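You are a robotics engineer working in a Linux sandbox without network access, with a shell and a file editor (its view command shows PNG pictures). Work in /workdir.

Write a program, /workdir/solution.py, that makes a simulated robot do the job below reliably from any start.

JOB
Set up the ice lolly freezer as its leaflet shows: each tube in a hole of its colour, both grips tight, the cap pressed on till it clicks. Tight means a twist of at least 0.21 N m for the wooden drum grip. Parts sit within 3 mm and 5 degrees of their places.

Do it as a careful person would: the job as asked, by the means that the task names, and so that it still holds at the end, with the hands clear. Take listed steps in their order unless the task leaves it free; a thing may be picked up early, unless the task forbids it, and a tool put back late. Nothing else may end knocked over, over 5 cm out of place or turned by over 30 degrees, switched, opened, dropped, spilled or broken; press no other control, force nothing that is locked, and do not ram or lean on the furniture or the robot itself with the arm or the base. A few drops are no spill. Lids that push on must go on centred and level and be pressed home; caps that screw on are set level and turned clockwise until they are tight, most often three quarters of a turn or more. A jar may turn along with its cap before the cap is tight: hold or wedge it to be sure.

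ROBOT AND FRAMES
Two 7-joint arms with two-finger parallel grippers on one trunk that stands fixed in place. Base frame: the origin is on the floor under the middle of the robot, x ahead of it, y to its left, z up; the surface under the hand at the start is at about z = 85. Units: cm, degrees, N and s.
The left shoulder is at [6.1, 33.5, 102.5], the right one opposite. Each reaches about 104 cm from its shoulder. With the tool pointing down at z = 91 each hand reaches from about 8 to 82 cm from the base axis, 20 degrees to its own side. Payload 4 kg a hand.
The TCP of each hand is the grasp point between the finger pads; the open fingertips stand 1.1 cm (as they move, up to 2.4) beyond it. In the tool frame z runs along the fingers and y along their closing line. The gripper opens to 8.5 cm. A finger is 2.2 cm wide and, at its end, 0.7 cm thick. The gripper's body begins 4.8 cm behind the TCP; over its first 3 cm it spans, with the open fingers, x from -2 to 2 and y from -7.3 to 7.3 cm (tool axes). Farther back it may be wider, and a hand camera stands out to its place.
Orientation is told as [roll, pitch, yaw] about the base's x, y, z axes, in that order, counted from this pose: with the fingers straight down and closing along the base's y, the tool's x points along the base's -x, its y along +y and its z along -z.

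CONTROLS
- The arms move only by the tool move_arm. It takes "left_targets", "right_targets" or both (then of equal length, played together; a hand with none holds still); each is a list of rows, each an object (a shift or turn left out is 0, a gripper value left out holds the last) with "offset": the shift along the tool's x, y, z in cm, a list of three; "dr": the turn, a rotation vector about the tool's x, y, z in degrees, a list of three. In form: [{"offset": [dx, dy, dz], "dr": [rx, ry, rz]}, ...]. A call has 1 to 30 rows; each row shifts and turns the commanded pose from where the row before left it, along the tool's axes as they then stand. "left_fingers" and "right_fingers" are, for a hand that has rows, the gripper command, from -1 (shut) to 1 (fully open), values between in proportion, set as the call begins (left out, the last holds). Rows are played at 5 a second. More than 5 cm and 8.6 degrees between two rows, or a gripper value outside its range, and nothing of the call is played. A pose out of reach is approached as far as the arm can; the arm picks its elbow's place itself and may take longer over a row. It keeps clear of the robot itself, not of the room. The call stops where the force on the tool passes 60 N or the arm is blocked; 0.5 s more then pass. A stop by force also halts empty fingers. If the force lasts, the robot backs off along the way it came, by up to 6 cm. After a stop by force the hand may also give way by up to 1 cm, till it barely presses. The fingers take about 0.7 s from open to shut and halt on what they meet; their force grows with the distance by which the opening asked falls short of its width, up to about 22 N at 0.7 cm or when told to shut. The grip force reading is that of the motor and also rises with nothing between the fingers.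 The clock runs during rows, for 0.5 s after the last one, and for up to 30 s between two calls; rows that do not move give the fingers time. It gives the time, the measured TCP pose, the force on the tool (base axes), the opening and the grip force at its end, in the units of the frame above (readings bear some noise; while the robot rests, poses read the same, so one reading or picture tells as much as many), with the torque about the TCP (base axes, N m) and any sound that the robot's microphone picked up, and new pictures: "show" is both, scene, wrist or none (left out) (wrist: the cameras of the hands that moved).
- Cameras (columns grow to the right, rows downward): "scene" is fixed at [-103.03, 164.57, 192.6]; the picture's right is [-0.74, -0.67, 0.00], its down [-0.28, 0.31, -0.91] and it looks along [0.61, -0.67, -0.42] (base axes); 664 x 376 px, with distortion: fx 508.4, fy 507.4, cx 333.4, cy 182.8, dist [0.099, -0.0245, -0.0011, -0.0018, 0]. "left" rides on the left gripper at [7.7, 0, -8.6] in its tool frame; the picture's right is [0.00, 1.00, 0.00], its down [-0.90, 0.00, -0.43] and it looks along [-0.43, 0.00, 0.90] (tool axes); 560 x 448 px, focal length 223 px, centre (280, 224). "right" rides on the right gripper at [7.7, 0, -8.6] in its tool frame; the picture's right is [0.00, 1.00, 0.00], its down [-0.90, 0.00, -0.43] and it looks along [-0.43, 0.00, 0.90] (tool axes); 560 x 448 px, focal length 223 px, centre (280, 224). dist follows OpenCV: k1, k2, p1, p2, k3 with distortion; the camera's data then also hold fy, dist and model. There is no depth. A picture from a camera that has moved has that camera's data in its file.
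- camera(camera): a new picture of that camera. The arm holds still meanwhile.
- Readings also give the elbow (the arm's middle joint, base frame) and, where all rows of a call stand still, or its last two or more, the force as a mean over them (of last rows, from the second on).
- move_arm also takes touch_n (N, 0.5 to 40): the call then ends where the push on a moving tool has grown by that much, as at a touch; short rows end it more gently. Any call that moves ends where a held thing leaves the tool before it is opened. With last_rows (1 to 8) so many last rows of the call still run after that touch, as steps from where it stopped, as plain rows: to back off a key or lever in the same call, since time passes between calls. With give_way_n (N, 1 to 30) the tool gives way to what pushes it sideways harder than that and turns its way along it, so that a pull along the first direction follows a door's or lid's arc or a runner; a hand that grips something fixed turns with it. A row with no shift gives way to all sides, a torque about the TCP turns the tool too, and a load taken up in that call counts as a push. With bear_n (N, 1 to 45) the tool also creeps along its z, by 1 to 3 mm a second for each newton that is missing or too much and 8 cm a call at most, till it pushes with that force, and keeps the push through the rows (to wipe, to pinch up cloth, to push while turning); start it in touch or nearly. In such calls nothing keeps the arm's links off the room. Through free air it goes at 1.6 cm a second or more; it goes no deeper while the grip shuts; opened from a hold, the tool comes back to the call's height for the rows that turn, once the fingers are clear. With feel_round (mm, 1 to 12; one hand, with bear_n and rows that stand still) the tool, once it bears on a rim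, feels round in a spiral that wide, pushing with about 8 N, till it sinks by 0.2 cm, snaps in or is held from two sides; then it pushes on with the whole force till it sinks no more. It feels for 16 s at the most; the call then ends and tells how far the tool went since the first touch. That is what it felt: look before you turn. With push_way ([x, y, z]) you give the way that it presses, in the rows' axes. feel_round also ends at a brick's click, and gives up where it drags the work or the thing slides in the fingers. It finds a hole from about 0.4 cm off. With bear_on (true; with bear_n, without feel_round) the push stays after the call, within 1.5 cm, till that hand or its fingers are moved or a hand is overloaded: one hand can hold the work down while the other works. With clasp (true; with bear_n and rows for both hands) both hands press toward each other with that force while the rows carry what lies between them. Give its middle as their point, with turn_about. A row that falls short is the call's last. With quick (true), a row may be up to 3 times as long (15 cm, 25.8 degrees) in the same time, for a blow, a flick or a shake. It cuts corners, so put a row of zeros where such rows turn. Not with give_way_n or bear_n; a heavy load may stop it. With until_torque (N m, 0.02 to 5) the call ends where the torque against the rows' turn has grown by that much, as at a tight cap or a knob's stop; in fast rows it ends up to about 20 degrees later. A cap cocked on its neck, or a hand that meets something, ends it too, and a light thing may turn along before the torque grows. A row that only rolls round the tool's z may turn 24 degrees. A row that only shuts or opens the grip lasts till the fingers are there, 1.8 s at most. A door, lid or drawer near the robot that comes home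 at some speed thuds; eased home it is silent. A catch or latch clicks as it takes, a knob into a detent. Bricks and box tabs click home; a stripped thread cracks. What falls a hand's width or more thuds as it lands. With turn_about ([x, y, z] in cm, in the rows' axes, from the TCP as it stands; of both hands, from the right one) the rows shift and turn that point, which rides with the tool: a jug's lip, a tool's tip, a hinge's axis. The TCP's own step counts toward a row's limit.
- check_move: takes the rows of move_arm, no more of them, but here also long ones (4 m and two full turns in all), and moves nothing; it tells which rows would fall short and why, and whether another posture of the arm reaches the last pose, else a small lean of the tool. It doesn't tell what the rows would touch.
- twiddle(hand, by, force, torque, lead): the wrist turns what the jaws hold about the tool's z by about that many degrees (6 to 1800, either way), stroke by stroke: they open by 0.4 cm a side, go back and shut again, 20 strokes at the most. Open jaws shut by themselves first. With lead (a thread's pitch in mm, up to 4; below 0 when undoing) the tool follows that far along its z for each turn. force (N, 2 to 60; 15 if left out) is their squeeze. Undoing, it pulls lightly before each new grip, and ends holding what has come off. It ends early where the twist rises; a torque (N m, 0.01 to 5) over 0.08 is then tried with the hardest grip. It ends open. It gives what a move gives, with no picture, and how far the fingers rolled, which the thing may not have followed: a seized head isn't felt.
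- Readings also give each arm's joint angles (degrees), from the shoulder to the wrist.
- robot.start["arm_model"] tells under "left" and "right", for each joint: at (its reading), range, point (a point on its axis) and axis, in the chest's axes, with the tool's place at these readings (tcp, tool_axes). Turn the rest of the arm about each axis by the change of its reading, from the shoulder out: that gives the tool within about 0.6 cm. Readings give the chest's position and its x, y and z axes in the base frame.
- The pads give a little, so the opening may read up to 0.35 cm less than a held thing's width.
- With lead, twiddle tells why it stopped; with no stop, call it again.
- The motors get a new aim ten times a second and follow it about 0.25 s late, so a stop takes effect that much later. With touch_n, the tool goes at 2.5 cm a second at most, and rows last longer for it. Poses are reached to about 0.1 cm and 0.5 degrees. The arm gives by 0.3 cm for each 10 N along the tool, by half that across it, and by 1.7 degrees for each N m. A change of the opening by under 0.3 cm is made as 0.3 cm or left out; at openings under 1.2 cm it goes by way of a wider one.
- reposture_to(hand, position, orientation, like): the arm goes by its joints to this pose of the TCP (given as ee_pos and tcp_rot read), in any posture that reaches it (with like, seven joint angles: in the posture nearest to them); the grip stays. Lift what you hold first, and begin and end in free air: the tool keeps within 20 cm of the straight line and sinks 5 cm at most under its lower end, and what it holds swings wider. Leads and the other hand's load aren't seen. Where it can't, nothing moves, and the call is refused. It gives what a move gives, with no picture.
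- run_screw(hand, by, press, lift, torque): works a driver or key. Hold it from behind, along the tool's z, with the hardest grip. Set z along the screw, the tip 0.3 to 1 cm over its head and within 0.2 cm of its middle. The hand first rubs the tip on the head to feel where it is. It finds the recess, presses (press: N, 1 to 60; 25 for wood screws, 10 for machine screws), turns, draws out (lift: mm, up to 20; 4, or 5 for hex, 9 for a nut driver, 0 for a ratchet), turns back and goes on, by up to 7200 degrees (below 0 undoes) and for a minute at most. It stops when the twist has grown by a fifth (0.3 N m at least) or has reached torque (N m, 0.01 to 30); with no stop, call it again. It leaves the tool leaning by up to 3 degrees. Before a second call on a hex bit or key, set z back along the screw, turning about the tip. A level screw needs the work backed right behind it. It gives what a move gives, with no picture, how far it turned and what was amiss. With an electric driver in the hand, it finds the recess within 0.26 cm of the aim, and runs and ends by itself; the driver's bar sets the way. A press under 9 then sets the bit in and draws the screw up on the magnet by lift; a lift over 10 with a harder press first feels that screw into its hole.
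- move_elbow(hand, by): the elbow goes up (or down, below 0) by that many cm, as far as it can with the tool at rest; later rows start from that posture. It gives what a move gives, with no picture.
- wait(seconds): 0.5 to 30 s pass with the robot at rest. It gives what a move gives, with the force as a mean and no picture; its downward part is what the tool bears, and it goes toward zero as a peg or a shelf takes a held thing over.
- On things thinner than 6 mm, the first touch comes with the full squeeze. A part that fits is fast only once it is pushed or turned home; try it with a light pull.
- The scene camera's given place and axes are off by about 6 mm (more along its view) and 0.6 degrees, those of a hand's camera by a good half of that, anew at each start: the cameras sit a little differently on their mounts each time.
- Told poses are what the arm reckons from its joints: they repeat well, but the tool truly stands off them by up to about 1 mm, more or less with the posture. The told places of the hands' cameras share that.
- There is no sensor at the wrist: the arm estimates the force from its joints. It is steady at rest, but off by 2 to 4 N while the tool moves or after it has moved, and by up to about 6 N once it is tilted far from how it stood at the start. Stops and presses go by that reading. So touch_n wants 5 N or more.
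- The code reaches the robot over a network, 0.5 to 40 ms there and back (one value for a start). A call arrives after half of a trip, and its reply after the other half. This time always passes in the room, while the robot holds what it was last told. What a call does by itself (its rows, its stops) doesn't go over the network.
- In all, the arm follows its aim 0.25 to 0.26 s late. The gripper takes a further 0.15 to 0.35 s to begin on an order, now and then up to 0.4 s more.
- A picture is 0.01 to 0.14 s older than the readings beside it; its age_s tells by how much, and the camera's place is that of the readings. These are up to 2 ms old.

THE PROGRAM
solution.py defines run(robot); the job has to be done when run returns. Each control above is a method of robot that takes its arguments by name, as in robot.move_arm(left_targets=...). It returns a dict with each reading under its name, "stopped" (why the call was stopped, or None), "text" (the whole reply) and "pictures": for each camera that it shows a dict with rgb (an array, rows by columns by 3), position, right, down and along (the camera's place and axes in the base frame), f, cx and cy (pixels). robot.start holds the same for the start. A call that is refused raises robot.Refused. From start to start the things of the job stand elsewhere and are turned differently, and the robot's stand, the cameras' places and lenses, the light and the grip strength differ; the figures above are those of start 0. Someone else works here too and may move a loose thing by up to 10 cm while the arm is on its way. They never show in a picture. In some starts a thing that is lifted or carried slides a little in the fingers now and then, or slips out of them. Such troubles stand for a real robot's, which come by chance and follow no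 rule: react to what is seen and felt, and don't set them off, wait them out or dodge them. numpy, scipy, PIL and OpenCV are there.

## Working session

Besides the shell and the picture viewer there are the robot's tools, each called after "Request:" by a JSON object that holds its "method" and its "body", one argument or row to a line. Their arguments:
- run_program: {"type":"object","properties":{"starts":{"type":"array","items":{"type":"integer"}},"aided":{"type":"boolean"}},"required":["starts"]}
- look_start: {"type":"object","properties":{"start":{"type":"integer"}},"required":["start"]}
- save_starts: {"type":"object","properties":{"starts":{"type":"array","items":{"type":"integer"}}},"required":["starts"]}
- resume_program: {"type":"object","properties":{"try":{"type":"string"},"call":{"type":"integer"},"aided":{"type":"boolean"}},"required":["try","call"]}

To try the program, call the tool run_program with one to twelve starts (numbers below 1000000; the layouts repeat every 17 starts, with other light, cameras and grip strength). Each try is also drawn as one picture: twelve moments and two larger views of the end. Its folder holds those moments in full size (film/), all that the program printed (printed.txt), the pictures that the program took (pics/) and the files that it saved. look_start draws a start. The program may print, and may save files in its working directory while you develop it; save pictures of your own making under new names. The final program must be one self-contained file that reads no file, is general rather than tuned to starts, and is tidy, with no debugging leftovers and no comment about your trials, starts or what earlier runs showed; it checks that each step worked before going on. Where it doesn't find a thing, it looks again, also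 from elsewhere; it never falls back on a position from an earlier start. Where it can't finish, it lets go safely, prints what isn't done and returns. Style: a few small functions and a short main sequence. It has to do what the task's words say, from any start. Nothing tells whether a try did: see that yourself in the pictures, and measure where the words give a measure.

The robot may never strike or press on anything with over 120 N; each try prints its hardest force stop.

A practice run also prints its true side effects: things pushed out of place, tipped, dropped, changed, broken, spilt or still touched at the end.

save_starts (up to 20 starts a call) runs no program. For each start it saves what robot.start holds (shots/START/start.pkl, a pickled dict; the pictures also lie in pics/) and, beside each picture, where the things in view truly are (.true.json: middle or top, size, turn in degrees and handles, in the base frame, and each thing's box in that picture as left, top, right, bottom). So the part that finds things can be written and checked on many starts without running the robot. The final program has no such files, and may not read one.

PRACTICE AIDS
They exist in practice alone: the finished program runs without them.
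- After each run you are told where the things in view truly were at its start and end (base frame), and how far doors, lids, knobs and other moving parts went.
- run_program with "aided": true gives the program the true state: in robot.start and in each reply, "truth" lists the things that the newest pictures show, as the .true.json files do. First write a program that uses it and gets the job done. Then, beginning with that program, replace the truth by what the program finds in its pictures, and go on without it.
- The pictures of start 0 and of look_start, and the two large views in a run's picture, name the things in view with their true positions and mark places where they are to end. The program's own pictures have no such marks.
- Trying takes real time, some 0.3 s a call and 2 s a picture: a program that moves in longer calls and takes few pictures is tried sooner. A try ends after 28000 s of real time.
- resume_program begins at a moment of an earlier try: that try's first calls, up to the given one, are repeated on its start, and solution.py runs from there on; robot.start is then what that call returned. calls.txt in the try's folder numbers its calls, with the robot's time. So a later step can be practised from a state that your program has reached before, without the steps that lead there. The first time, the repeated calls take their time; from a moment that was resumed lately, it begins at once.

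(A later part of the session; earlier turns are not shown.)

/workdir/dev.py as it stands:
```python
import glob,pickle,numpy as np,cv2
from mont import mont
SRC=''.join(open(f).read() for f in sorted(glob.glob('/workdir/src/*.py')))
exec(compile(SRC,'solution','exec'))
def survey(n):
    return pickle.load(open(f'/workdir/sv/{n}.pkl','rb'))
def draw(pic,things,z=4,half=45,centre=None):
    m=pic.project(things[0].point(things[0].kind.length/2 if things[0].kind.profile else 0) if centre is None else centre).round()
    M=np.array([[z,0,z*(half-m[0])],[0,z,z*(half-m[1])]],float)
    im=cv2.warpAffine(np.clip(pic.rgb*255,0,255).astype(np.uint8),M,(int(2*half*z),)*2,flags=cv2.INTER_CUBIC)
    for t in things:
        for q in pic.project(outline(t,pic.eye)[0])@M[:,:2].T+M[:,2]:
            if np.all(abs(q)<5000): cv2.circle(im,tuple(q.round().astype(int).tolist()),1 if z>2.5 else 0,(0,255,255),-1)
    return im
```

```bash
        return pose(share * way) @ thing.pose @ spin @ inverse(grasp.hold)

    arm.fingers(grasp.width + SLACK)
    arm.fly(tool(1))
    pictures = []
    try:
        for share in (4 / np.linalg.norm(way), 0):
            pictures.append(arm.picture())
            seen = fit(thing, pictures, spread)
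            if support(seen, pictures[-1:]) < 0.75 * SURE:
                raise Trouble(f'the {thing.kind.name} is not where it was')
            thing.pose = seen.pose
            if arm.slide(tool(share), *((2.0, None) if share else (0.5, 8))):
                raise Trouble(f'the fingers met something on the way to the {thing.kind.name}')
        arm.fingers(0)
        if abs(arm.width - grasp.width) > 0.4:
            arm.fingers(grasp.width + SLACK)
            raise Trouble(f'the fingers did not shut on the {thing.kind.name}')
    except Trouble:
        arm.slide(tool(1))
        raise
    arm.held = Thing(thing.kind, inverse(arm.pose) @ thing.pose @ spin)
    arm.held.pose[1, 3] = 0


def check_hold(arm, picture):
    """Find how the held thing sits in the fingers now: it may have slid."""
    held, tool = arm.held, arm.pose
    starts = [replace(held, pose=pose(-sag * UP) @ tool @ turn(Y, swing) @ held.pose)
              for sag in (0, 0.3, 0.6, 1, 1.5) for swing in (0, 4, -4, 9, -9)]
    spread = (0.15, 0.02, 0.3, 0.003, 0.03, 0.03)
    fits = [fit(start, [picture], spread, tool[:3, :3], (0.15, 0.1, 0, 0))
            for start in starts[:1] + sorted(starts, key=lambda start: -support(start, [picture], 0.15))[:2]]
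    best = max(fits, key=lambda thing: thing.score + 0.04 * (thing is fits[0]))
    if best.score > 0.75 * SURE:
        held.pose = inverse(tool) @ best.pose


def let_go(arm, way):
    arm.held = None
    arm.fingers(arm.opening + SLACK)
    arm.shift(way)


def hand_over(giver, seat):
    """The other hand takes by its head what the giver holds by its waist."""
    taker, axis = giver.other, giver.held.pose[:3, 2]
    rise = 90 - np.degrees(np.arccos(-axis[2])) / 2
    head = heading(rise) @ np.array([-giver.sign * Y, UP, X])
    shown = frame(HANDOVER, head, X) @ pose(-seat.kind.length / 2 * UP)
    tools = shown @ turn(UP, np.array([0, 180])) @ turn(UP, 90) @ inverse(giver.held.pose)
    giver.fly(tools[tools[:, 2, 2].argmin()])
    check_hold(giver, giver.picture())
    thing = Thing(seat.kind, giver.pose @ giver.held.pose)
    _, _, grasp, spin = plan([taker], [thing], seat, 8 * head)
    take(taker, thing, grasp, spin, 8 * head, (0.15, 0.15, 0.15, 0.02, 0.02, 0.02))
    away = -giver.pose[:3, 2]
    let_go(giver, 9 * unit(away - (away @ head) * head))
    giver.park()
    return taker


def lower(arm, goal, depth):
    """Sink the held thing gently to the tool's goal; tell how far short of it a touch stopped it."""
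    for height, step in ((depth - 1, 0.15), (0.6, 0.5), (-0.15, 0.1)):
        drop = (arm.aim - goal)[2, 3] - height
        if drop > 0 and height != 0 and (height > 0.5 or step == 0.1) and arm.shift(-drop * UP, step, touch=6):
            break
    return (arm.pose - goal)[2, 3]


def insert(arm, seat):
    """Bring the held thing over its seat, look at both again, sink it in and let go."""
    arm.other.park()
    cost, spin = seat_turn(arm, seat, Grasp(arm.held.pose, arm.opening))
    if np.isinf(cost):
        raise Trouble(f'the hand cannot bring the {seat.kind.name} to its place')
    above = pose((seat.depth + 3) * UP)
    arm.fly(above @ seat.pose @ spin @ inverse(arm.held.pose))
    picture = arm.picture()
    check_hold(arm, picture)
    if seat.base.kind is PLATE:
        seen = fit(seat.base, [picture], (0.5, 0.5, 0.03, 0, 0, 0.02))
        if seen.score < 0.75 * SURE:
            raise Trouble('the plate is not where it was')
        seat = replace(seat, base=seen)
    goal = seat.pose @ spin @ inverse(arm.held.pose)
    arm.slide(pose((seat.depth + 0.5) * UP) @ goal, 1)
    if lower(arm, goal, seat.depth) > 0.45:
        arm.rows([{}] * 2, bear_n=7, feel_round=4, push_way=(-UP @ arm.pose[:3, :3]).tolist())
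        arm.aim = arm.pose
        if lower(arm, goal, seat.depth) > 0.45:
            arm.shift(0.5 * UP)
            arm.slide(above @ goal)
            raise Trouble(f'the {seat.kind.name} does not go in')
    let_go(arm, 4 * UP)
    pictures = [arm.picture()]
    arm.slide(pose(max(seat.depth + 3, 7) * UP) @ goal)
    return seat, pictures + [arm.picture()]

E
cat > src/f_job.py <<'E'

# ------------------------------------------------------------------ the job

LOOSE = (GRIP, BASKET, CAP, CUP, *TUBES)


class Bench:
    """The two arms and all that is known to stand in their reach."""

    def __init__(self, robot):
        self.things = [Thing(TABLE, np.eye(4))]
        self.placed = []
        self.left, self.right = self.arms = [Arm(robot, side, self.things) for side in ('left', 'right')]
        self.left.other, self.right.other = self.right, self.left
        self.surveys = 0

    def loose(self, kind):
        return [thing for thing in self.things if thing.kind is kind and thing not in self.placed]

    def the(self, kind):
        for thing in self.things:
            if thing.kind is kind:
                return thing
        raise Trouble(f'the {kind.name} was not found')


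def survey(bench, arm):
    """Look over an arm's half of the table, each time from a little elsewhere, and list what is there."""
    bench.surveys += 1
    aside = 3 * heading(137 * bench.surveys)
    arm.fingers(8.5)
    near, middle, far = np.array((10, 34, 58) if arm.sign > 0 else (10, -14, -38))
    spots = ((32, near), (32, middle), (32, far), (52, far), (53, middle), (53, near))
    pictures = [arm.look(np.array([x, y, TABLE_TOP]) + aside, 39) for x, y in spots]
    area = np.array([(10, min(near, far) - 17), (68, max(near, far) + 17)])
    found = find(TUBES, pictures, area, 14) + find((GRIP, BASKET, CAP, CUP), pictures, area)
    for kind in (DRUM, PLATE, RACK):
        if not any(thing.kind is kind for thing in bench.placed):
            found += find([kind], pictures, area, 2, [BOARD_TOP])[:1]
    for thing in found:
        if thing.kind is RACK and thing.pose[0, 0] < 0:
            thing.pose = thing.pose @ turn(UP, 180)
    again = {thing.kind for thing in found} & {DRUM, PLATE, RACK}
    bench.things[:] = [thing for thing in bench.things if thing in bench.placed or thing.kind not in again and not (
        thing.kind in LOOSE and (abs(thing.middle[:2] - area.mean(0)) < (area[1] - area[0]) / 2 - 2).all())]
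    bench.things += [thing for thing in found if thing.kind not in LOOSE or not any(
        other.kind in LOOSE and overlap(thing, other) for other in bench.things)]


def calibrate(arm, plate):
    """Find how the arm's camera truly sits, from views of the plate's rings from all round."""
    out = angle_about(UP, X, plate.middle - arm.shoulder)
    pictures, seen = [], plate
    for facing, lean, distance in ((0, None, 30), (55, 150, 24), (110, 90, 26), (110, -90, 24),
                                   (-55, -150, 26), (-110, -90, 26), (-110, 90, 24)):
        lean = 0 * UP if lean is None else 0.4 * heading(out + lean)
        pictures.append(arm.look(plate.middle, distance, lean, out + facing))
        seen = fit(seen, pictures, STANDING + (0.3, 0.3, 0.4, 0.006, 0.006, 0.006), reaches=(0.7, 0.5, 0.3, 0.2, 0.1, 0, 0))
    if min(support(seen, [picture]) for picture in pictures) < SURE:
        arm.mount[:] = np.eye(4)
        raise Trouble('the views of the plate do not agree')
    return seen


def measure_drum(bench):
    drum = bench.the(DRUM)
    across = angle_about(UP, X, drum.pose[:3, 1])
    pictures = [bench.left.look(drum.middle, 27, 0.2 * heading(across + 90 * side), across + 180 * side) for side in (0, 1)]
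    seen = fit(drum, pictures, (1, 1, 0.3, 0, 0, 0.1))
    if seen.score < SURE:
        raise Trouble('the drum is not where it was')
    drum.pose = seen.pose
    return drum


def sight(bench, kind, place, distance):
    """Look straight down at a feature near a place in the plate's axes: how well it shows, and where."""
    plate = bench.the(PLATE)
    target = (plate.pose @ pose(place))[:3, 3]
    picture = bench.left.look(target + kind.length * UP, distance, facing=angle_about(UP, X, target - plate.middle + 1e-3 * X))
    base = fit(plate, [picture], (0.5, 0.5, 0.03, 0, 0, 0.02))
    seen = fit(Thing(kind, base.pose @ pose(place), sunk=kind.length - 1.6), [picture], (0.1, 0.1, 0, 0, 0, 0), reaches=(0.1, 0.1, 0, 0))
    return seen.score, (inverse(base.pose) @ seen.pose)[:3, 3] if seen.score > SURE else place


def install(bench, seat):
    """Fetch a thing of the seat's kind, unless it is in a hand already, put it in and check that it sits."""
    arm = next((arm for arm in bench.arms if arm.held), None)
    if not arm:
        for idle in bench.arms:
            if idle.pose[2, 3] < 0:
                idle.park()
        arm, thing, grasp, spin = plan(bench.arms, bench.loose(seat.kind), seat, HOVER * UP)
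        arm.other.park()
        take(arm, thing, grasp, spin, HOVER * UP, (1, 1, 0.1, 0.01 * thing.lying, 0.01 * thing.lying, 0.2))
        bench.things.remove(thing)
        arm.shift(HOVER * UP)
    if abs(arm.held.pose[2, 2]) < 0.7:
        arm = hand_over(arm, seat)
    seat, pictures = insert(arm, seat)
    thing = Thing(seat.kind, seat.pose, sunk=seat.depth if seat.depth > 3 else -np.inf)
    tilt = 0.03 * (seat.kind is PLATE)
    seen = fit(thing, pictures, (0.3, 0.3, 0.3, tilt, tilt, 0.03))
    bench.things.append(seen)
    if seen.score < 0.75 * SURE or np.linalg.norm(seen.middle - thing.middle) > 0.45 or seen.pose[2, 2] < np.cos(np.radians(1.2)):
        raise Trouble(f'the {seat.kind.name} does not sit in its place')
    bench.placed.append(seen)
    return seen


def tighten(bench, grip):
    """Screw a grip that stands on its stud down till the wrist feels the torque."""
    arm, grasp = bench.left, grasps(GRIP, False)[0]
    arm.other.park()
    tools = grip.pose @ turn(UP, np.arange(0, 360, 15)) @ inverse(grasp.hold)
    tool = tools[abs(arm.posture(tools)[:, 6]).argmin()]
    arm.fingers(grasp.width + SLACK)
    arm.fly(pose(7 * UP) @ tool)
    arm.slide(tool, 1)
    for _ in range(6):
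        stopped = arm.call('twiddle', hand=arm.side, by=900, force=15, torque=0.3, lead=1.25)
        if stopped:
            break
    arm.aim, arm.opening = arm.pose, arm.width
    arm.shift(8 * UP)
    if 'torque' not in (stopped or ''):
        raise Trouble('the grip does not come tight')


def press(bench, cap):
    """Push the cap down with the fingertips till it clicks."""
    arm = bench.left
    arm.other.park()
    grasp = Grasp(pose((0, 0, finger_tips(1.5))) @ turn(Y, 180) @ pose(-CAP.length * UP), 1.5)
    _, spin = best_turn(arm, cap, grasp, 5 * UP)
    tool = cap.pose @ spin @ inverse(grasp.hold)
    arm.fly(pose(5 * UP) @ tool)
    arm.fingers(1.5)
    arm.slide(pose(0.6 * UP) @ tool)
    heard = False
    for force in (25, 15, 10):
        arm.shift(-2.5 * UP, 0.1, touch=force)
        if heard := 'snap' in arm.reply['text'] or 'click' in arm.reply['text']:
            break
    arm.slide(pose(7 * UP) @ tool)
    if not heard:
        raise Trouble('the cap does not click')


def persist(bench, step, *arguments):
    """Do a step; after trouble, look over the table again and have another go."""
    for attempt in range(4):
        try:
            if attempt and not any(arm.held for arm in bench.arms):
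                for arm in bench.arms:
                    survey(bench, arm)
            return step(bench, *arguments)
        except Trouble as trouble:
            print('Trouble:', trouble)
    raise Trouble


def first_look(bench):
    if not bench.surveys:
        survey(bench, bench.left)
    plate = bench.the(PLATE)
    plate.pose = calibrate(bench.left, plate).pose


def fit_plate(bench):
    drum = measure_drum(bench)
    install(bench, Seat(PLATE, drum, pose(0.35 * UP), 1.8))
    bench.placed.append(drum)


def second_look(bench):
    calibrate(bench.right, bench.the(PLATE))
    survey(bench, bench.right)


def set_grip(bench, stud):
    _, top = sight(bench, STUD, stud, 16)
    seat = Seat(GRIP, bench.the(PLATE), pose(top - 0.9 * UP), 0.9)
    grip = install(bench, seat)
    grip.pose = seat.pose
    return grip


def set_cap(bench):
    _, foot = sight(bench, BASKET, -4.1 * UP, 16)
    return install(bench, Seat(CAP, bench.the(PLATE), pose(foot + 6.7 * UP), 1))


def set_cup(bench):
    _, top = max((sight(bench, HOLDER, top, 26) for top in HOLDER_TOPS), key=lambda seen: seen[0])
    install(bench, Seat(CUP, bench.the(PLATE), pose(top - 4 * UP), 4))


def run(robot):
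    bench = Bench(robot)
    persist(bench, first_look)
    persist(bench, fit_plate)
    persist(bench, second_look)
    plate = bench.the(PLATE)
    for stud in STUD_TOPS:
        persist(bench, tighten, persist(bench, set_grip, stud))
    persist(bench, install, Seat(BASKET, plate, pose(-4.1 * UP), 6.1))
    persist(bench, press, persist(bench, set_cap))
    for tube in TUBES:
        for hole, colour in HOLES:
            if colour == tube.colour:
                persist(bench, install, Seat(tube, plate, pose(hole - 8.4 * UP), 8.4))
    persist(bench, set_cup)
    for arm in bench.arms:
        arm.park()
E
cat > hooks.py <<'E'


# ================= development hooks (not part of the final program)
import pickle as _pk, time as _tm, traceback as _tb
np.set_printoptions(precision=2, suppress=True, linewidth=200)
_log = {'pics': [], 'fits': []}
_now = [0.0]
def _say(*a): print(f'[{_now[0]:.0f}]', *a, flush=True)
def _d(t): return f"{t.kind.name} {t.middle.round(2)} ax{t.pose[:3,2].round(2)} s{t.score:.2f}"
_call = Arm.call
def _call2(self, control, **kw):
    try:
        return _call(self, control, **kw)
    finally:
        r = self.reply; _now[0] = r['time']
        rows = kw.get(self.side + '_targets', [])
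        extra = {k: v for k, v in kw.items() if k in ('touch_n', 'feel_round', 'bear_n', self.side + '_fingers')}
        notes = [l for l in r['text'].split('\n') if l.startswith(('heard', 'stopped', 'fingers rolled', 'strokes')) or 'feel' in l or 'felt' in l or 'short' in l or 'first touch' in l]
        if rows != [{}] or extra:
            _say('   ', self.side[0], control[:6], len(rows), extra or '', self.pose[:3, 3], 'F', np.array(r[self.side + '_contact_force']), 'w', self.width, 'q', self.joints.round().astype(int), *notes)
Arm.call = _call2
_picture = Arm.picture
def _picture2(self):
    p = _picture(self); p.n = len(_log['pics']); p.tool = self.pose
    _log['pics'].append(dict(side=self.side, told=p.told, opening=p.opening, tool=self.pose, time=_now[0],
                             png=cv2.imencode('.png', np.clip(p.rgb * 255, 0, 255).astype(np.uint8))[1]))
    return p
Arm.picture = _picture2
_fit = fit; _quiet = [0]
def fit(thing, pictures, spread, *a, **k):
    out = _fit(thing, pictures, spread, *a, **k)
    if not _quiet[0]:
        _log['fits'].append(dict(kind=thing.kind.name, start=thing.pose.copy(), end=out.pose.copy(), pics=[p.n for p in pictures], mount=pictures[0].mount.copy(), score=out.score, sunk=thing.sunk, spread=spread))
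        rv = Rotation.from_matrix(out.pose[:3, :3] @ thing.pose[:3, :3].T).as_rotvec(degrees=True)
        _say(f"  fit#{len(_log['fits'])-1}", _d(out), 'moved', out.middle - thing.middle, rv.round(1), 'pics', [p.n for p in pictures])
    return out
def _wrap(name, before=None, after=None, quiet=False):
    f = globals()[name]
    def g(*a, **k):
        if before: _say(name, before(*a, **k))
        t0 = _tm.process_time(); _quiet[0] += quiet
        try: out = f(*a, **k)
        finally: _quiet[0] -= quiet
        if after: _say(name, '->', after(out, *a), f'({_tm.process_time()-t0:.1f}s)')
        return out
    globals()[name] = g
def _hold(h): return f"lean {np.degrees(np.arctan2(h[0,2],-h[2,2])):.1f} foot {h[:3,3].round(2)}"
_wrap('find', quiet=True)
_wrap('survey', after=lambda o, b, a: a.side + ''.join('\n        ' + _d(t) for t in b.things if t not in b.placed))
_wrap('calibrate', after=lambda o, a, p: f"{a.mount[:3,3]} {Rotation.from_matrix(a.mount[:3,:3]).as_rotvec(degrees=True)} {_d(o)}")
_wrap('plan', after=lambda o, *a: f"{o[0].side} {_d(o[1])} {_hold(o[2].hold)} spin {np.degrees(np.arctan2(o[3][1,0],o[3][0,0])):.0f}")
_wrap('check_hold', before=lambda a, p: _hold(a.held.pose), after=lambda o, a, p: _hold(a.held.pose))
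_wrap('lower', after=lambda o, a, g, d: f'short {o:.2f} aside {(a.pose-g)[:2,3]}')
_wrap('sight', after=lambda o, *a: f'{o[0]:.2f} {o[1]}')
_wrap('install', before=lambda b, s: '======== ' + s.kind.name, after=lambda o, *a: _d(o))
_run = run
def run(robot):
    try: _run(robot)
    except Exception: print(_tb.format_exc()[-900:])
    _pk.dump(_log, open('log.pkl', 'wb'))
    print(' ' * 3000, '\nEND', _now[0])
E
cat > build.sh <<'E'
#!/bin/bash
cd /workdir; cat src/*.py > solution.py; [ "$1" = final ] || cat hooks.py >> solution.py; python -m py_compile solution.py && wc -l solution.py
E
chmod +x build.sh; ./build.sh
```

```text
1085 solution.py
```

```bash
cd /workdir && ls && wc -l src/*.py hooks.py dev.py && cat build.sh && cat src/a_geometry.py src/b_parts.py
```

```text
__pycache__
base.py
build.sh
c1.py
c2.py
c3.py
c4.py
cal0.py
cal1.py
calL0.pkl
calR0.pkl
dev.py
geo.py
hooks.py
m1.py
m2.py
m3.py
m4.py
m5.py
mont.py
o1
o2
pics
runs
shots
solution.py
src
start0
survey.py
sv
v
   65 src/a_geometry.py
  100 src/b_parts.py
  263 src/c_vision.py
  201 src/d_arm.py
  180 src/e_handling.py
  215 src/f_job.py
   61 hooks.py
   14 dev.py
 1099 total
#!/bin/bash
cd /workdir; cat src/*.py > solution.py; [ "$1" = final ] || cat hooks.py >> solution.py; python -m py_compile solution.py && wc -l solution.py
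"""Set up the ice lolly freezer in the order of its leaflet.

Plate onto the studs, both grips screwed tight, salt basket, cap, red, green and orange tubes,
stick cup. Every part is found by fitting its outline to pictures from the hand cameras.
Lengths are in cm; a pose is a 4 x 4 matrix in the base frame.
"""
from dataclasses import dataclass, replace
from itertools import product

import cv2
import numpy as np
from scipy.spatial.transform import Rotation

X, Y, UP = np.eye(3)
DOWN = np.diag([-1.0, 1.0, -1.0])     # the tool's axes at roll = pitch = yaw = 0


class Trouble(Exception):
    """A step did not go as it should."""


# ------------------------------------------------------------------ geometry

def unit(v):
    return v / (np.linalg.norm(v, axis=-1, keepdims=True) + 1e-12)


def dot(a, b):
    return (a * b).sum(-1)


def pose(place=(0, 0, 0), axes=np.eye(3)):
    place = np.asarray(place, float)
    result = np.zeros(np.broadcast_shapes(place.shape[:-1], axes.shape[:-2]) + (4, 4))
    result[..., :3, :3], result[..., :3, 3], result[..., 3, 3] = axes, place, 1
    return result


def frame(place, z, x):
    """The pose with this z axis and with its x axis as near to x as can be."""
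    z = unit(np.asarray(z, float))
    y = unit(np.cross(z, x))
    return pose(place, np.stack(np.broadcast_arrays(np.cross(y, z), y, z), -1))


def turn(axis, degrees):
    return pose(axes=Rotation.from_rotvec(np.multiply.outer(degrees, axis), degrees=True).as_matrix())


def heading(degrees):
    a = np.radians(degrees)
    return np.stack([np.cos(a), np.sin(a), 0 * a], -1)


def apply(poses, points):
    return points @ np.swapaxes(poses[..., :3, :3], -1, -2) + poses[..., None, :3, 3]


def nudge(step):
    """The pose of a small shift and rotation vector."""
    return pose(step[:3], Rotation.from_rotvec(step[3:]).as_matrix())


inverse = np.linalg.inv


# ------------------------------------------------------------------ the parts

@dataclass(frozen=True, eq=False)
class Kind:
    """A part's shape, with z along its axis."""
    name: str
    profile: tuple = ()       # (height, radius) corners of its turned body, from the foot up
    colour: str = None
    painted: float = 0        # the body is bare steel up to this height
    lines: tuple = ()         # edges seen from above: (points, outward normals, colour within)
    extras: tuple = ()        # further blocks that it fills, see blocks
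    lift: float = 0           # the height of its origin as it stands
    tips: tuple = ()          # heights that the fingertips may reach down to, taking it by its head
    rests_on: tuple = ()      # the two corners that it lies on, if it can lie
    waists: tuple = ()        # heights at which it may be taken as it lies

    @property
    def length(self):
        return max((s for s, _ in self.profile), default=0)

    def radius(self, height):
        return np.interp(height, *zip(*self.profile))

    @property
    def blocks(self):
        """Upright boxes with round corners: x, y, bottom, top, half length, half width, added radius."""
        pairs = zip(self.profile, self.profile[1:])
        return [(0, 0, s0, s1, 0, 0, max(r0, r1)) for (s0, r0), (s1, r1) in pairs if s1 > s0] + [*self.extras]


@dataclass(eq=False)
class Thing:
    kind: Kind
    pose: np.ndarray
    score: float = 0          # how well the pictures bore it out
    sunk: float = -np.inf     # it is hidden up to this height

    def point(self, height):
        return self.pose[:3, 3] + height * self.pose[:3, 2]

    @property
    def middle(self):
        return self.point(self.kind.length / 2)

    @property
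    def lying(self):
        return abs(self.pose[2, 2]) < 0.5


def ring(centre, radius, colour=None, arc=(0, 360), count=36):
    """A level circle; with a radius below 0 the colour lies outside it."""
    normals = heading(np.linspace(*arc, count, endpoint=False))
    return np.asarray(centre) + radius * normals, normals, colour


def edges(start, end, normal):
    """A straight edge and its twin across the middle."""
    return [(side * np.linspace(start, end, 12), side * np.tile(normal, (12, 1)), None) for side in (1, -1)]


TABLE_TOP, BOARD_TOP = 85, 85.8
HOLE_ANGLES = 15 + 30 * np.arange(12)
HOLES = list(zip(7.3 * heading(HOLE_ANGLES), ['red', 'green', 'orange', 'orange', 'green', 'red'] * 2))
STUD_TOPS = [np.array([x, 0, 1.4]) for x in (13, -13)]             # in the plate's axes
HOLDER_TOPS = [12.5 * heading(a) - 6.2 * UP for a in (-45, 135)]   # likewise; it is at one of them

TABLE = Kind('table', extras=((50, 0, 75, TABLE_TOP, 35, 150, 0),))
SHOULDER = Kind('shoulder', extras=((0, 0, -30, 35, 0, 0, 5.5),))
RACK = Kind('rack', lift=4.6,
            lines=(*(ring((x, y, 0), 1.2, count=12) for x in (-5, 0, 5) for y in (-7.5, -2.5, 2.5, 7.5)),
                   *edges((7.5, -9, 0), (7.5, 9, 0), X), *edges((-7, 10, 0), (7, 10, 0), Y)),
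            extras=((0, 0, -4.6, 0, 7.5, 10, 0), (6, 28, -5.4, -4.6, 17, 40, 0),       # and its board
                    (12.5, 6.5, -4.6, -3, 0, 0, 0.35), (12.5, 0.5, -4.6, -3, 0, 0, 0.35)))   # and pegs
DRUM = Kind('drum', lift=12.4,
            lines=(ring((0, 0, 0), 10.1, count=72), *edges((10.8, 1.6, 0), (14.3, 1.6, 0), Y),
                   *edges((10.8, -1.6, 0), (14.3, -1.6, 0), -Y), *edges((14.6, -1.3, 0), (14.6, 1.3, 0), X)),
            extras=((0, 0, -12.4, 0, 0, 0, 10.2), (0, 0, -0.5, 0, 14.6, 1.6, 0),
                    *((x, 0, 0, 1.8, 0, 0, 0.4) for x, _, _ in STUD_TOPS),
                    *((x, y, -12.4, -5.9, 0, 0, 2.45) for x, y, _ in HOLDER_TOPS)))
STUD = Kind('stud', lines=(ring((0, 0, 0), 0.32, 'white', count=24),))
HOLDER = Kind('holder', lines=(ring((0, 0, 0), 2.45, 'white'), ring((0, 0, 0), -2.05, 'white')))
PLATE = Kind('plate', ((0, 0), (0, 2.5), (2, 2.5), (2, 0)), lift=0.3, tips=(0.35,),
             lines=tuple(ring(hole, 1.74, colour, (angle + 40, angle + 340), 15)
                         for (hole, colour), angle in zip(HOLES, HOLE_ANGLES)),
             extras=((0, 0, -0.3, 0, 0, 0, 10.3), (0, 0, -0.3, 0, 13, 0, 1.5)))
GRIP = Kind('grip', ((0, 0), (0, 1.15), (1.25, 1.15), (2.5, 1.31), (4, 1.4), (6.9, 1.4), (7.4, 1.28),
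                     (7.78, 1), (7.95, 0.6), (7.95, 0)), 'brown', 1.25,
            tips=(4.8, 5.5), rests_on=((4, 1.4), (6.9, 1.4)), waists=(2.6, 3.2))
BASKET = Kind('basket', ((0, 0), (0, 1.45), (0.6, 1.9), (6.1, 1.9), (6.1, 2.5), (6.4, 2.5), (6.4, 1.9),
                         (7.7, 1.9), (7.7, 0)), 'white', lines=(ring((0, 0, 7.7), -1.75, 'white'),),
              tips=(6.55,), rests_on=((0.6, 1.9), (6.1, 2.5)), waists=(3.2, 2.2))
CAP = Kind('cap', ((0, 0), (0, 2.35), (1.68, 2.35), (1.68, 0)), 'blue', tips=(0.45,))
CUP = Kind('cup', ((0, 0), (0, 1.9), (6.5, 1.9), (6.5, 0)), 'yellow', tips=(5.1,),
           extras=((0, 0, 6.5, 11, 0, 0, 1.5),))
TUBES = [Kind(colour + ' tube', ((0, 0), (0, 0.65), (0.3, 0.9), (0.9, 1.1), (8.4, 1.1), (8.4, 1.5), (8.7, 1.5),
                                 (8.7, 1.2), (11, 1.2), (11, 0)), colour, 8.4, (ring((0, 0, 11), 1, 'dark'),),
              tips=(9,), rests_on=((0.9, 1.1), (8.4, 1.5)), waists=(5.5, 4, 2.5))
         for colour in ('red', 'green', 'orange')]
```

```bash
cd /workdir && cat src/c_vision.py
```

```text
# ------------------------------------------------------------------ seeing

HUES = {'red': (3, 11), 'orange': (24, 6), 'green': (120, 45), 'brown': (21, 5),
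        'yellow': (46, 8), 'blue': (208, 25)}       # degrees: middle and spread


def likeness(rgb, colour):
    """How well pixels match a part's colour, from 0 to 1."""
    hue, saturation, value = np.moveaxis(cv2.cvtColor(rgb.clip(0, 1), cv2.COLOR_RGB2HSV), -1, 0)
    if colour == 'dark':
        return np.clip((0.55 - value) / 0.25, 0, 1)
    if colour in ('white', 'steel'):
        return np.clip((0.42 - saturation) / 0.15, 0, 1) * np.clip(value / 0.15 - 1, colour == 'steel', 1)
    middle, spread = HUES[colour]
    off = (hue - middle + 180) % 360 - 180
    return np.exp(-0.5 * (off / spread) ** 2) * np.clip(saturation / 0.1 - 1, 0, 1) * np.clip(value / 0.06 - 1, 0, 1)


class Picture:
    """A white-balanced picture of a hand camera, with the camera's pose."""

    def __init__(self, raw, mount, opening=8.5):
        self.told = pose(raw['position'], np.stack([raw['right'], raw['down'], raw['along']], -1))
        self.focus, self.centre = raw['f'], np.array([raw['cx'], raw['cy']])
        self.mount = mount            # the camera's correction, shared by all its pictures
        self.opening = opening
        rgb = raw['rgb'].astype(np.float32) / 255
        top = rgb.max(-1)
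        grey = rgb[(top > 0.27) & (top < 0.96) & (rgb.min(-1) > 0.75 * top)]
        self.rgb = rgb / np.median(grey / grey.mean(1, keepdims=True), 0) if len(grey) > 500 else rgb

    @property
    def pose(self):
        return self.told @ self.mount

    @property
    def eye(self):
        return self.pose[:3, 3]

    def project(self, points):
        camera = self.pose
        local = (points - camera[:3, 3]) @ camera[:3, :3]
        return self.centre + self.focus * local[..., :2] / np.maximum(local[..., 2:], 1e-3)

    def shows(self, points):
        """Whether points lie in the picture and not behind the fingers."""
        u, v = np.moveaxis((self.project(points) - self.centre) / self.focus, -1, 0)
        depth = (points - self.eye) @ self.pose[:3, 2]
        between = (v < 0.7) & (abs(u) * np.minimum(depth, 13.7) < self.opening / 2 + 0.35)
        return (abs(u) < 1.23) & (v > -0.98) & ((v < 0.1) | between)

    def sample(self, pixels):
        return cv2.remap(self.rgb, pixels.astype(np.float32), None, cv2.INTER_CUBIC)


def silhouette(kind, eye):
    """Points, tangents and normals of the turned body's outline as seen from eye, in its own axes."""
    corners = np.array(kind.profile, float)
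    knots = np.vstack([np.linspace(a, b, int(abs(b - a)[0] / 0.25) + 1, endpoint=False)
                       for a, b in zip(corners, corners[1:])] + [corners[-1]])
    out = heading(np.arange(0, 360, 7.5))
    grid = knots[:, :1, None] * UP + knots[:, 1:, None] * out
    along, around = unit(np.diff(grid, axis=0)), np.cross(UP, out) + 0 * grid[1:]
    normals, middles = np.cross(around, along), (grid[1:] + grid[:-1]) / 2
    facing = dot(normals, eye - middles)
    side = (facing > 0) & ((np.roll(facing, 1, 1) <= 0) | (np.roll(facing, -1, 1) <= 0))
    rim = (facing[1:] > 0) != (facing[:-1] > 0)
    points = np.vstack([middles[side], grid[1:-1][rim]])
    rays = eye - points
    reach = (knots[:, :1] - points[:, 2]) / (rays[:, 2] + 1e-9)
    passing = np.linalg.norm(points[:, :2] + reach[..., None] * rays[:, :2], axis=-1)
    seen = ~((reach > 0) & (passing < knots[:, 1:] - 0.03)).any(0)
    return (points[seen], np.vstack([along[side], around[1:][rim]])[seen],
            np.vstack([normals[side], (normals[1:] + normals[:-1])[rim]])[seen])


def outline(thing, eye):
    """Points, tangents, outward normals and colours of the edges that should show from eye."""
    kind, eye = thing.kind, apply(inverse(thing.pose), eye[None])[0]
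    parts = [(points, np.cross(UP, normals), normals, np.full(len(points), colour))
             for points, normals, colour in kind.lines if not kind.colour or unit(eye - points[0])[2] > 0.4]
    if kind.colour:
        points, tangents, normals = silhouette(kind, eye)
        parts.append((points, tangents, normals, np.where(points[:, 2] >= kind.painted, kind.colour, None)))
    points, tangents, normals, colours = map(np.concatenate, zip(*parts))
    points, tangents, normals, colours = (a[points[:, 2] >= thing.sunk] for a in (points, tangents, normals, colours))
    axes = thing.pose[:3, :3].T
    return apply(thing.pose, points), tangents @ axes, normals @ axes, colours


def evidence(thing, picture, reach):
    """For each outline point: the picture's normal there, the offset of the best edge and its weight."""
    points, tangents, normals, colours = outline(thing, picture.eye)
    pixels = picture.project(points)
    shown = picture.shows(points)
    if shown.mean() < 0.5:
        return None
    points, tangents, normals, colours, pixels = (a[shown] for a in (points, tangents, normals, colours, pixels))
    along = unit(picture.project(points + 0.01 * tangents) - pixels)
    across = along[:, ::-1] * [1, -1]
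    across *= np.sign(dot(across, picture.project(points + 0.01 * normals) - pixels))[:, None]
    width = max(0.9, reach * picture.focus / np.linalg.norm(points - picture.eye, axis=1).mean())
    steps = 0.5 * np.arange(-int(4 * width) - 5, int(4 * width) + 6)
    line = pixels[:, None] + steps[:, None] * across[:, None]
    left, right = picture.sample(line + 0.7 * along[:, None]), picture.sample(line - 0.7 * along[:, None])
    strip = (left + right) / 2
    jump = np.linalg.norm(strip[:, 5:-3] - strip[:, 3:-5], axis=-1)
    skew = np.linalg.norm(left - right, axis=-1)[:, 4:-4]
    weight = jump ** 2 / (jump ** 2 + 2 * skew ** 2 + 0.03 ** 2 + (0.25 * jump.max(1, keepdims=True)) ** 2)
    for colour in set(colours) - {None}:
        like = likeness(strip[colours == colour], colour)
        weight[colours == colour] *= (0.1 + 0.9 * like[:, :-8]) * (1 - 0.4 * like[:, 8:])
    before, middle, after = jump[:, :-2], jump[:, 1:-1], jump[:, 2:]
    offset = steps[5:-5] + 0.25 * (after - before) / np.maximum(2 * middle - before - after, 1e-6)
    weight = weight[:, 1:-1] * ((middle >= before) & (middle > after)) * np.exp(-0.5 * (offset / width) ** 2)
    best = np.arange(len(points)), weight.argmax(1)
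    return points, across, offset[best] * (weight[best] > 0), weight[best]


def body_colour(thing, picture):
    """For a lying thing, how well its painted and its bare part show their colours, from 0 to 1."""
    kind = thing.kind
    if not (thing.lying and kind.painted):
        return 1
    match = 1
    for colour, ends in (('steel', (0.3, kind.painted - 0.3)), (kind.colour, (kind.painted + 0.5, kind.length - 0.5))):
        rgb = picture.sample(picture.project(thing.point(np.linspace(*ends, 12)[None, :, None])))
        match *= min(1, 0.2 + 1.6 * likeness(rgb, colour).mean())
    return match


def support(thing, pictures, reach=0):
    """How well the better half of the pictures bear out the thing's outline, from 0 to 1."""
    scores = []
    for picture in pictures:
        if found := evidence(thing, picture, reach):
            _, across, _, weight = found
            sides = np.clip(across @ heading(np.arange(0, 360, 60))[:, :2].T, 0, 1) ** 4 + 1e-3
            scores.append(np.exp(np.log(weight @ sides / sides.sum(0) + 0.02).mean()) * body_colour(thing, picture))
    scores.sort(reverse=True)
    count = max(min(len(pictures), 2), (len(scores) + 1) // 2)
    return sum(scores[:count]) / count


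def fit(thing, pictures, spread, axes=np.eye(3), reaches=(0.4, 0.3, 0.2, 0.1, 0, 0)):
    """Move the thing onto its edges in the pictures.

    spread tells how far it may be off: three shifts and three turns (rad) about the given axes,
    and, where the camera's mount is to be found too, six more for that.
    """
    spread = np.r_[spread, np.zeros(12 - len(spread))]
    thing, total = replace(thing), np.zeros(12)
    for reach in reaches:
        pivot = pose(thing.middle, axes)
        normal, pull = np.eye(12), -total
        for picture in pictures:
            if not (found := evidence(thing, picture, reach)):
                continue
            points, across, offset, weight = found
            moves = []
            for about, sign in ((pivot, 1), (picture.pose, -1)):
                moves += [sign * axis + 0 * points for axis in about[:3, :3].T]
                moves += [sign * np.cross(axis, points - about[:3, 3]) for axis in about[:3, :3].T]
            slope = dot(picture.project(points + 1e-3 * np.array(moves)) - picture.project(points), across).T
            slope *= 1e3 * spread
            normal += slope.T * weight @ slope
            pull += slope.T * weight @ offset
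        step = np.linalg.solve(normal, pull)
        total += step
        thing.pose = pivot @ nudge((step * spread)[:6]) @ inverse(pivot) @ thing.pose
        pictures[0].mount[:] = pictures[0].mount @ nudge((step * spread)[6:])
    thing.score = support(thing, pictures)
    return thing


def doubled(vectors):
    """Plane vectors with their angle doubled, so that opposite ones agree."""
    x, y = vectors[..., 0], vectors[..., 1]
    return np.stack([x * x - y * y, 2 * x * y], -1)


def level_maps(pictures, grid, colours):
    """What the pictures show on a level grid of points: the edges' direction, and each colour."""
    total, count = 0, 0
    for picture in pictures:
        rgb, shown = picture.sample(picture.project(grid)), picture.shows(grid)[..., None]
        slopes = np.stack(np.gradient(rgb, axis=(0, 1)), -1)
        edges = doubled(slopes).sum(2) / ((slopes ** 2).sum((2, 3))[..., None] + 0.035 ** 2)
        total += shown * np.dstack([edges] + [likeness(rgb, colour) for colour in colours])
        count += shown
    return (total / np.maximum(count, 1.5)).astype(np.float32)


def resting(kind, floor, lying):
    """The pose of a kind that stands or lies at the origin, on a floor of that height."""
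    if not lying:
        return pose((0, 0, floor + kind.lift))
    (s0, r0), (s1, r1) = kind.rests_on
    rest = turn(Y, 90 - np.degrees(np.arctan2(r1 - r0, s1 - s0)))
    return pose((-kind.length / 2, 0, floor + r0 - s0 * rest[2, 2])) @ rest


def guesses(kind, rest, pictures, area, count, cell=0.18):
    """The shifts and turns of a resting pose, within an area (two corners), that look most like the kind."""
    model = Thing(kind, rest)
    points, _, normals, colours = outline(model, rest[:3, 3] + 1e3 * UP + 1e-3)
    level = model.middle[2] if model.lying else points[:, 2].max()
    near = abs(points[:, 2] - level) < 1.6
    points, normals, colours = points[near, :2], unit(normals[near, :2]), colours[near]
    names, size = sorted(set(colours) - {None}), np.linalg.norm(points, axis=1).max()
    half = int(size / cell) + 5
    x, y = (np.arange(low - half * cell, high + half * cell, cell) for low, high in zip(*area))
    maps = level_maps(pictures, np.stack(np.meshgrid(x, y, level, indexing='ij'), -1)[:, :, 0], names)

    def match(channels, places, values):
        stamp = np.zeros((2 * half + 1, 2 * half + 1, values.shape[1]), np.float32)
        np.add.at(stamp, tuple(np.round(places / cell + half).astype(int).T), values)
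        return cv2.matchTemplate(channels, cv2.GaussianBlur(stamp, (0, 0), 0.7), cv2.TM_CCORR)

    yaws, responses = np.arange(0, 360, 45 / size) if size > 3 else [0], []
    for yaw in yaws:
        p, n = (a @ turn(UP, yaw)[:2, :2].T for a in (points, normals))
        responses.append(match(maps[..., :2], p, doubled(n) / len(p)))
        if names:
            paint = (colours[:, None] == names) / (colours != None).sum()
            contrast = match(maps[..., 2:], np.vstack([p - 0.4 * n, p + 0.5 * n]), np.vstack([paint, -paint]))
            responses[-1] *= 0.2 + contrast.clip(0, 0.5)
    best, which = np.max(responses, 0), np.argmax(responses, 0)
    peaks = sorted(np.argwhere(best == cv2.dilate(best, np.ones((11, 11)))), key=lambda at: -best[tuple(at)])
    return [Thing(kind, pose((x[i + half], y[j + half], 0)) @ turn(UP, yaws[which[i, j]]) @ rest, best[i, j])
            for i, j in peaks[:count]]


STANDING, LYING = (1, 1, 0.5, 0, 0, 0.1), (1, 1, 0.5, 0.03, 0.03, 0.2)       # spreads for fit
SURE = 0.33                                                                  # a score to act on


def find(kinds, pictures, area, count=6, floors=(TABLE_TOP, BOARD_TOP)):
    """The things of these kinds that stand or lie in an area, the surest first."""
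    found = []
    for kind, floor, lying in product(kinds, floors, (False, True)):
        if lying and not kind.rests_on:
            continue
        for guess in guesses(kind, resting(kind, floor, lying), pictures, area, count):
            flipped = pose(guess.middle) @ turn(UP, 180) @ pose(-guess.middle) @ guess.pose
            for start in [guess] + lying * [replace(guess, pose=flipped)]:
                if support(start, pictures, 0.3) > 0.7 * SURE:
                    thing = fit(start, pictures, LYING if lying else STANDING)
                    if thing.score > SURE and abs(thing.middle - start.middle)[2] < 0.7:
                        found.append(thing)
    kept = []
    for thing in sorted(found, key=lambda thing: -thing.score):
        if not any(overlap(thing, other) for other in kept):
            kept.append(thing)
    return kept


def overlap(one, other):
    """Whether the axes of two things run so near each other that only one of them can be real."""
    a, b = (thing.point(np.linspace(0, thing.kind.length, 12)[:, None]) for thing in (one, other))
    return np.linalg.norm(a[:, None] - b, axis=-1).min() < 1.3
```

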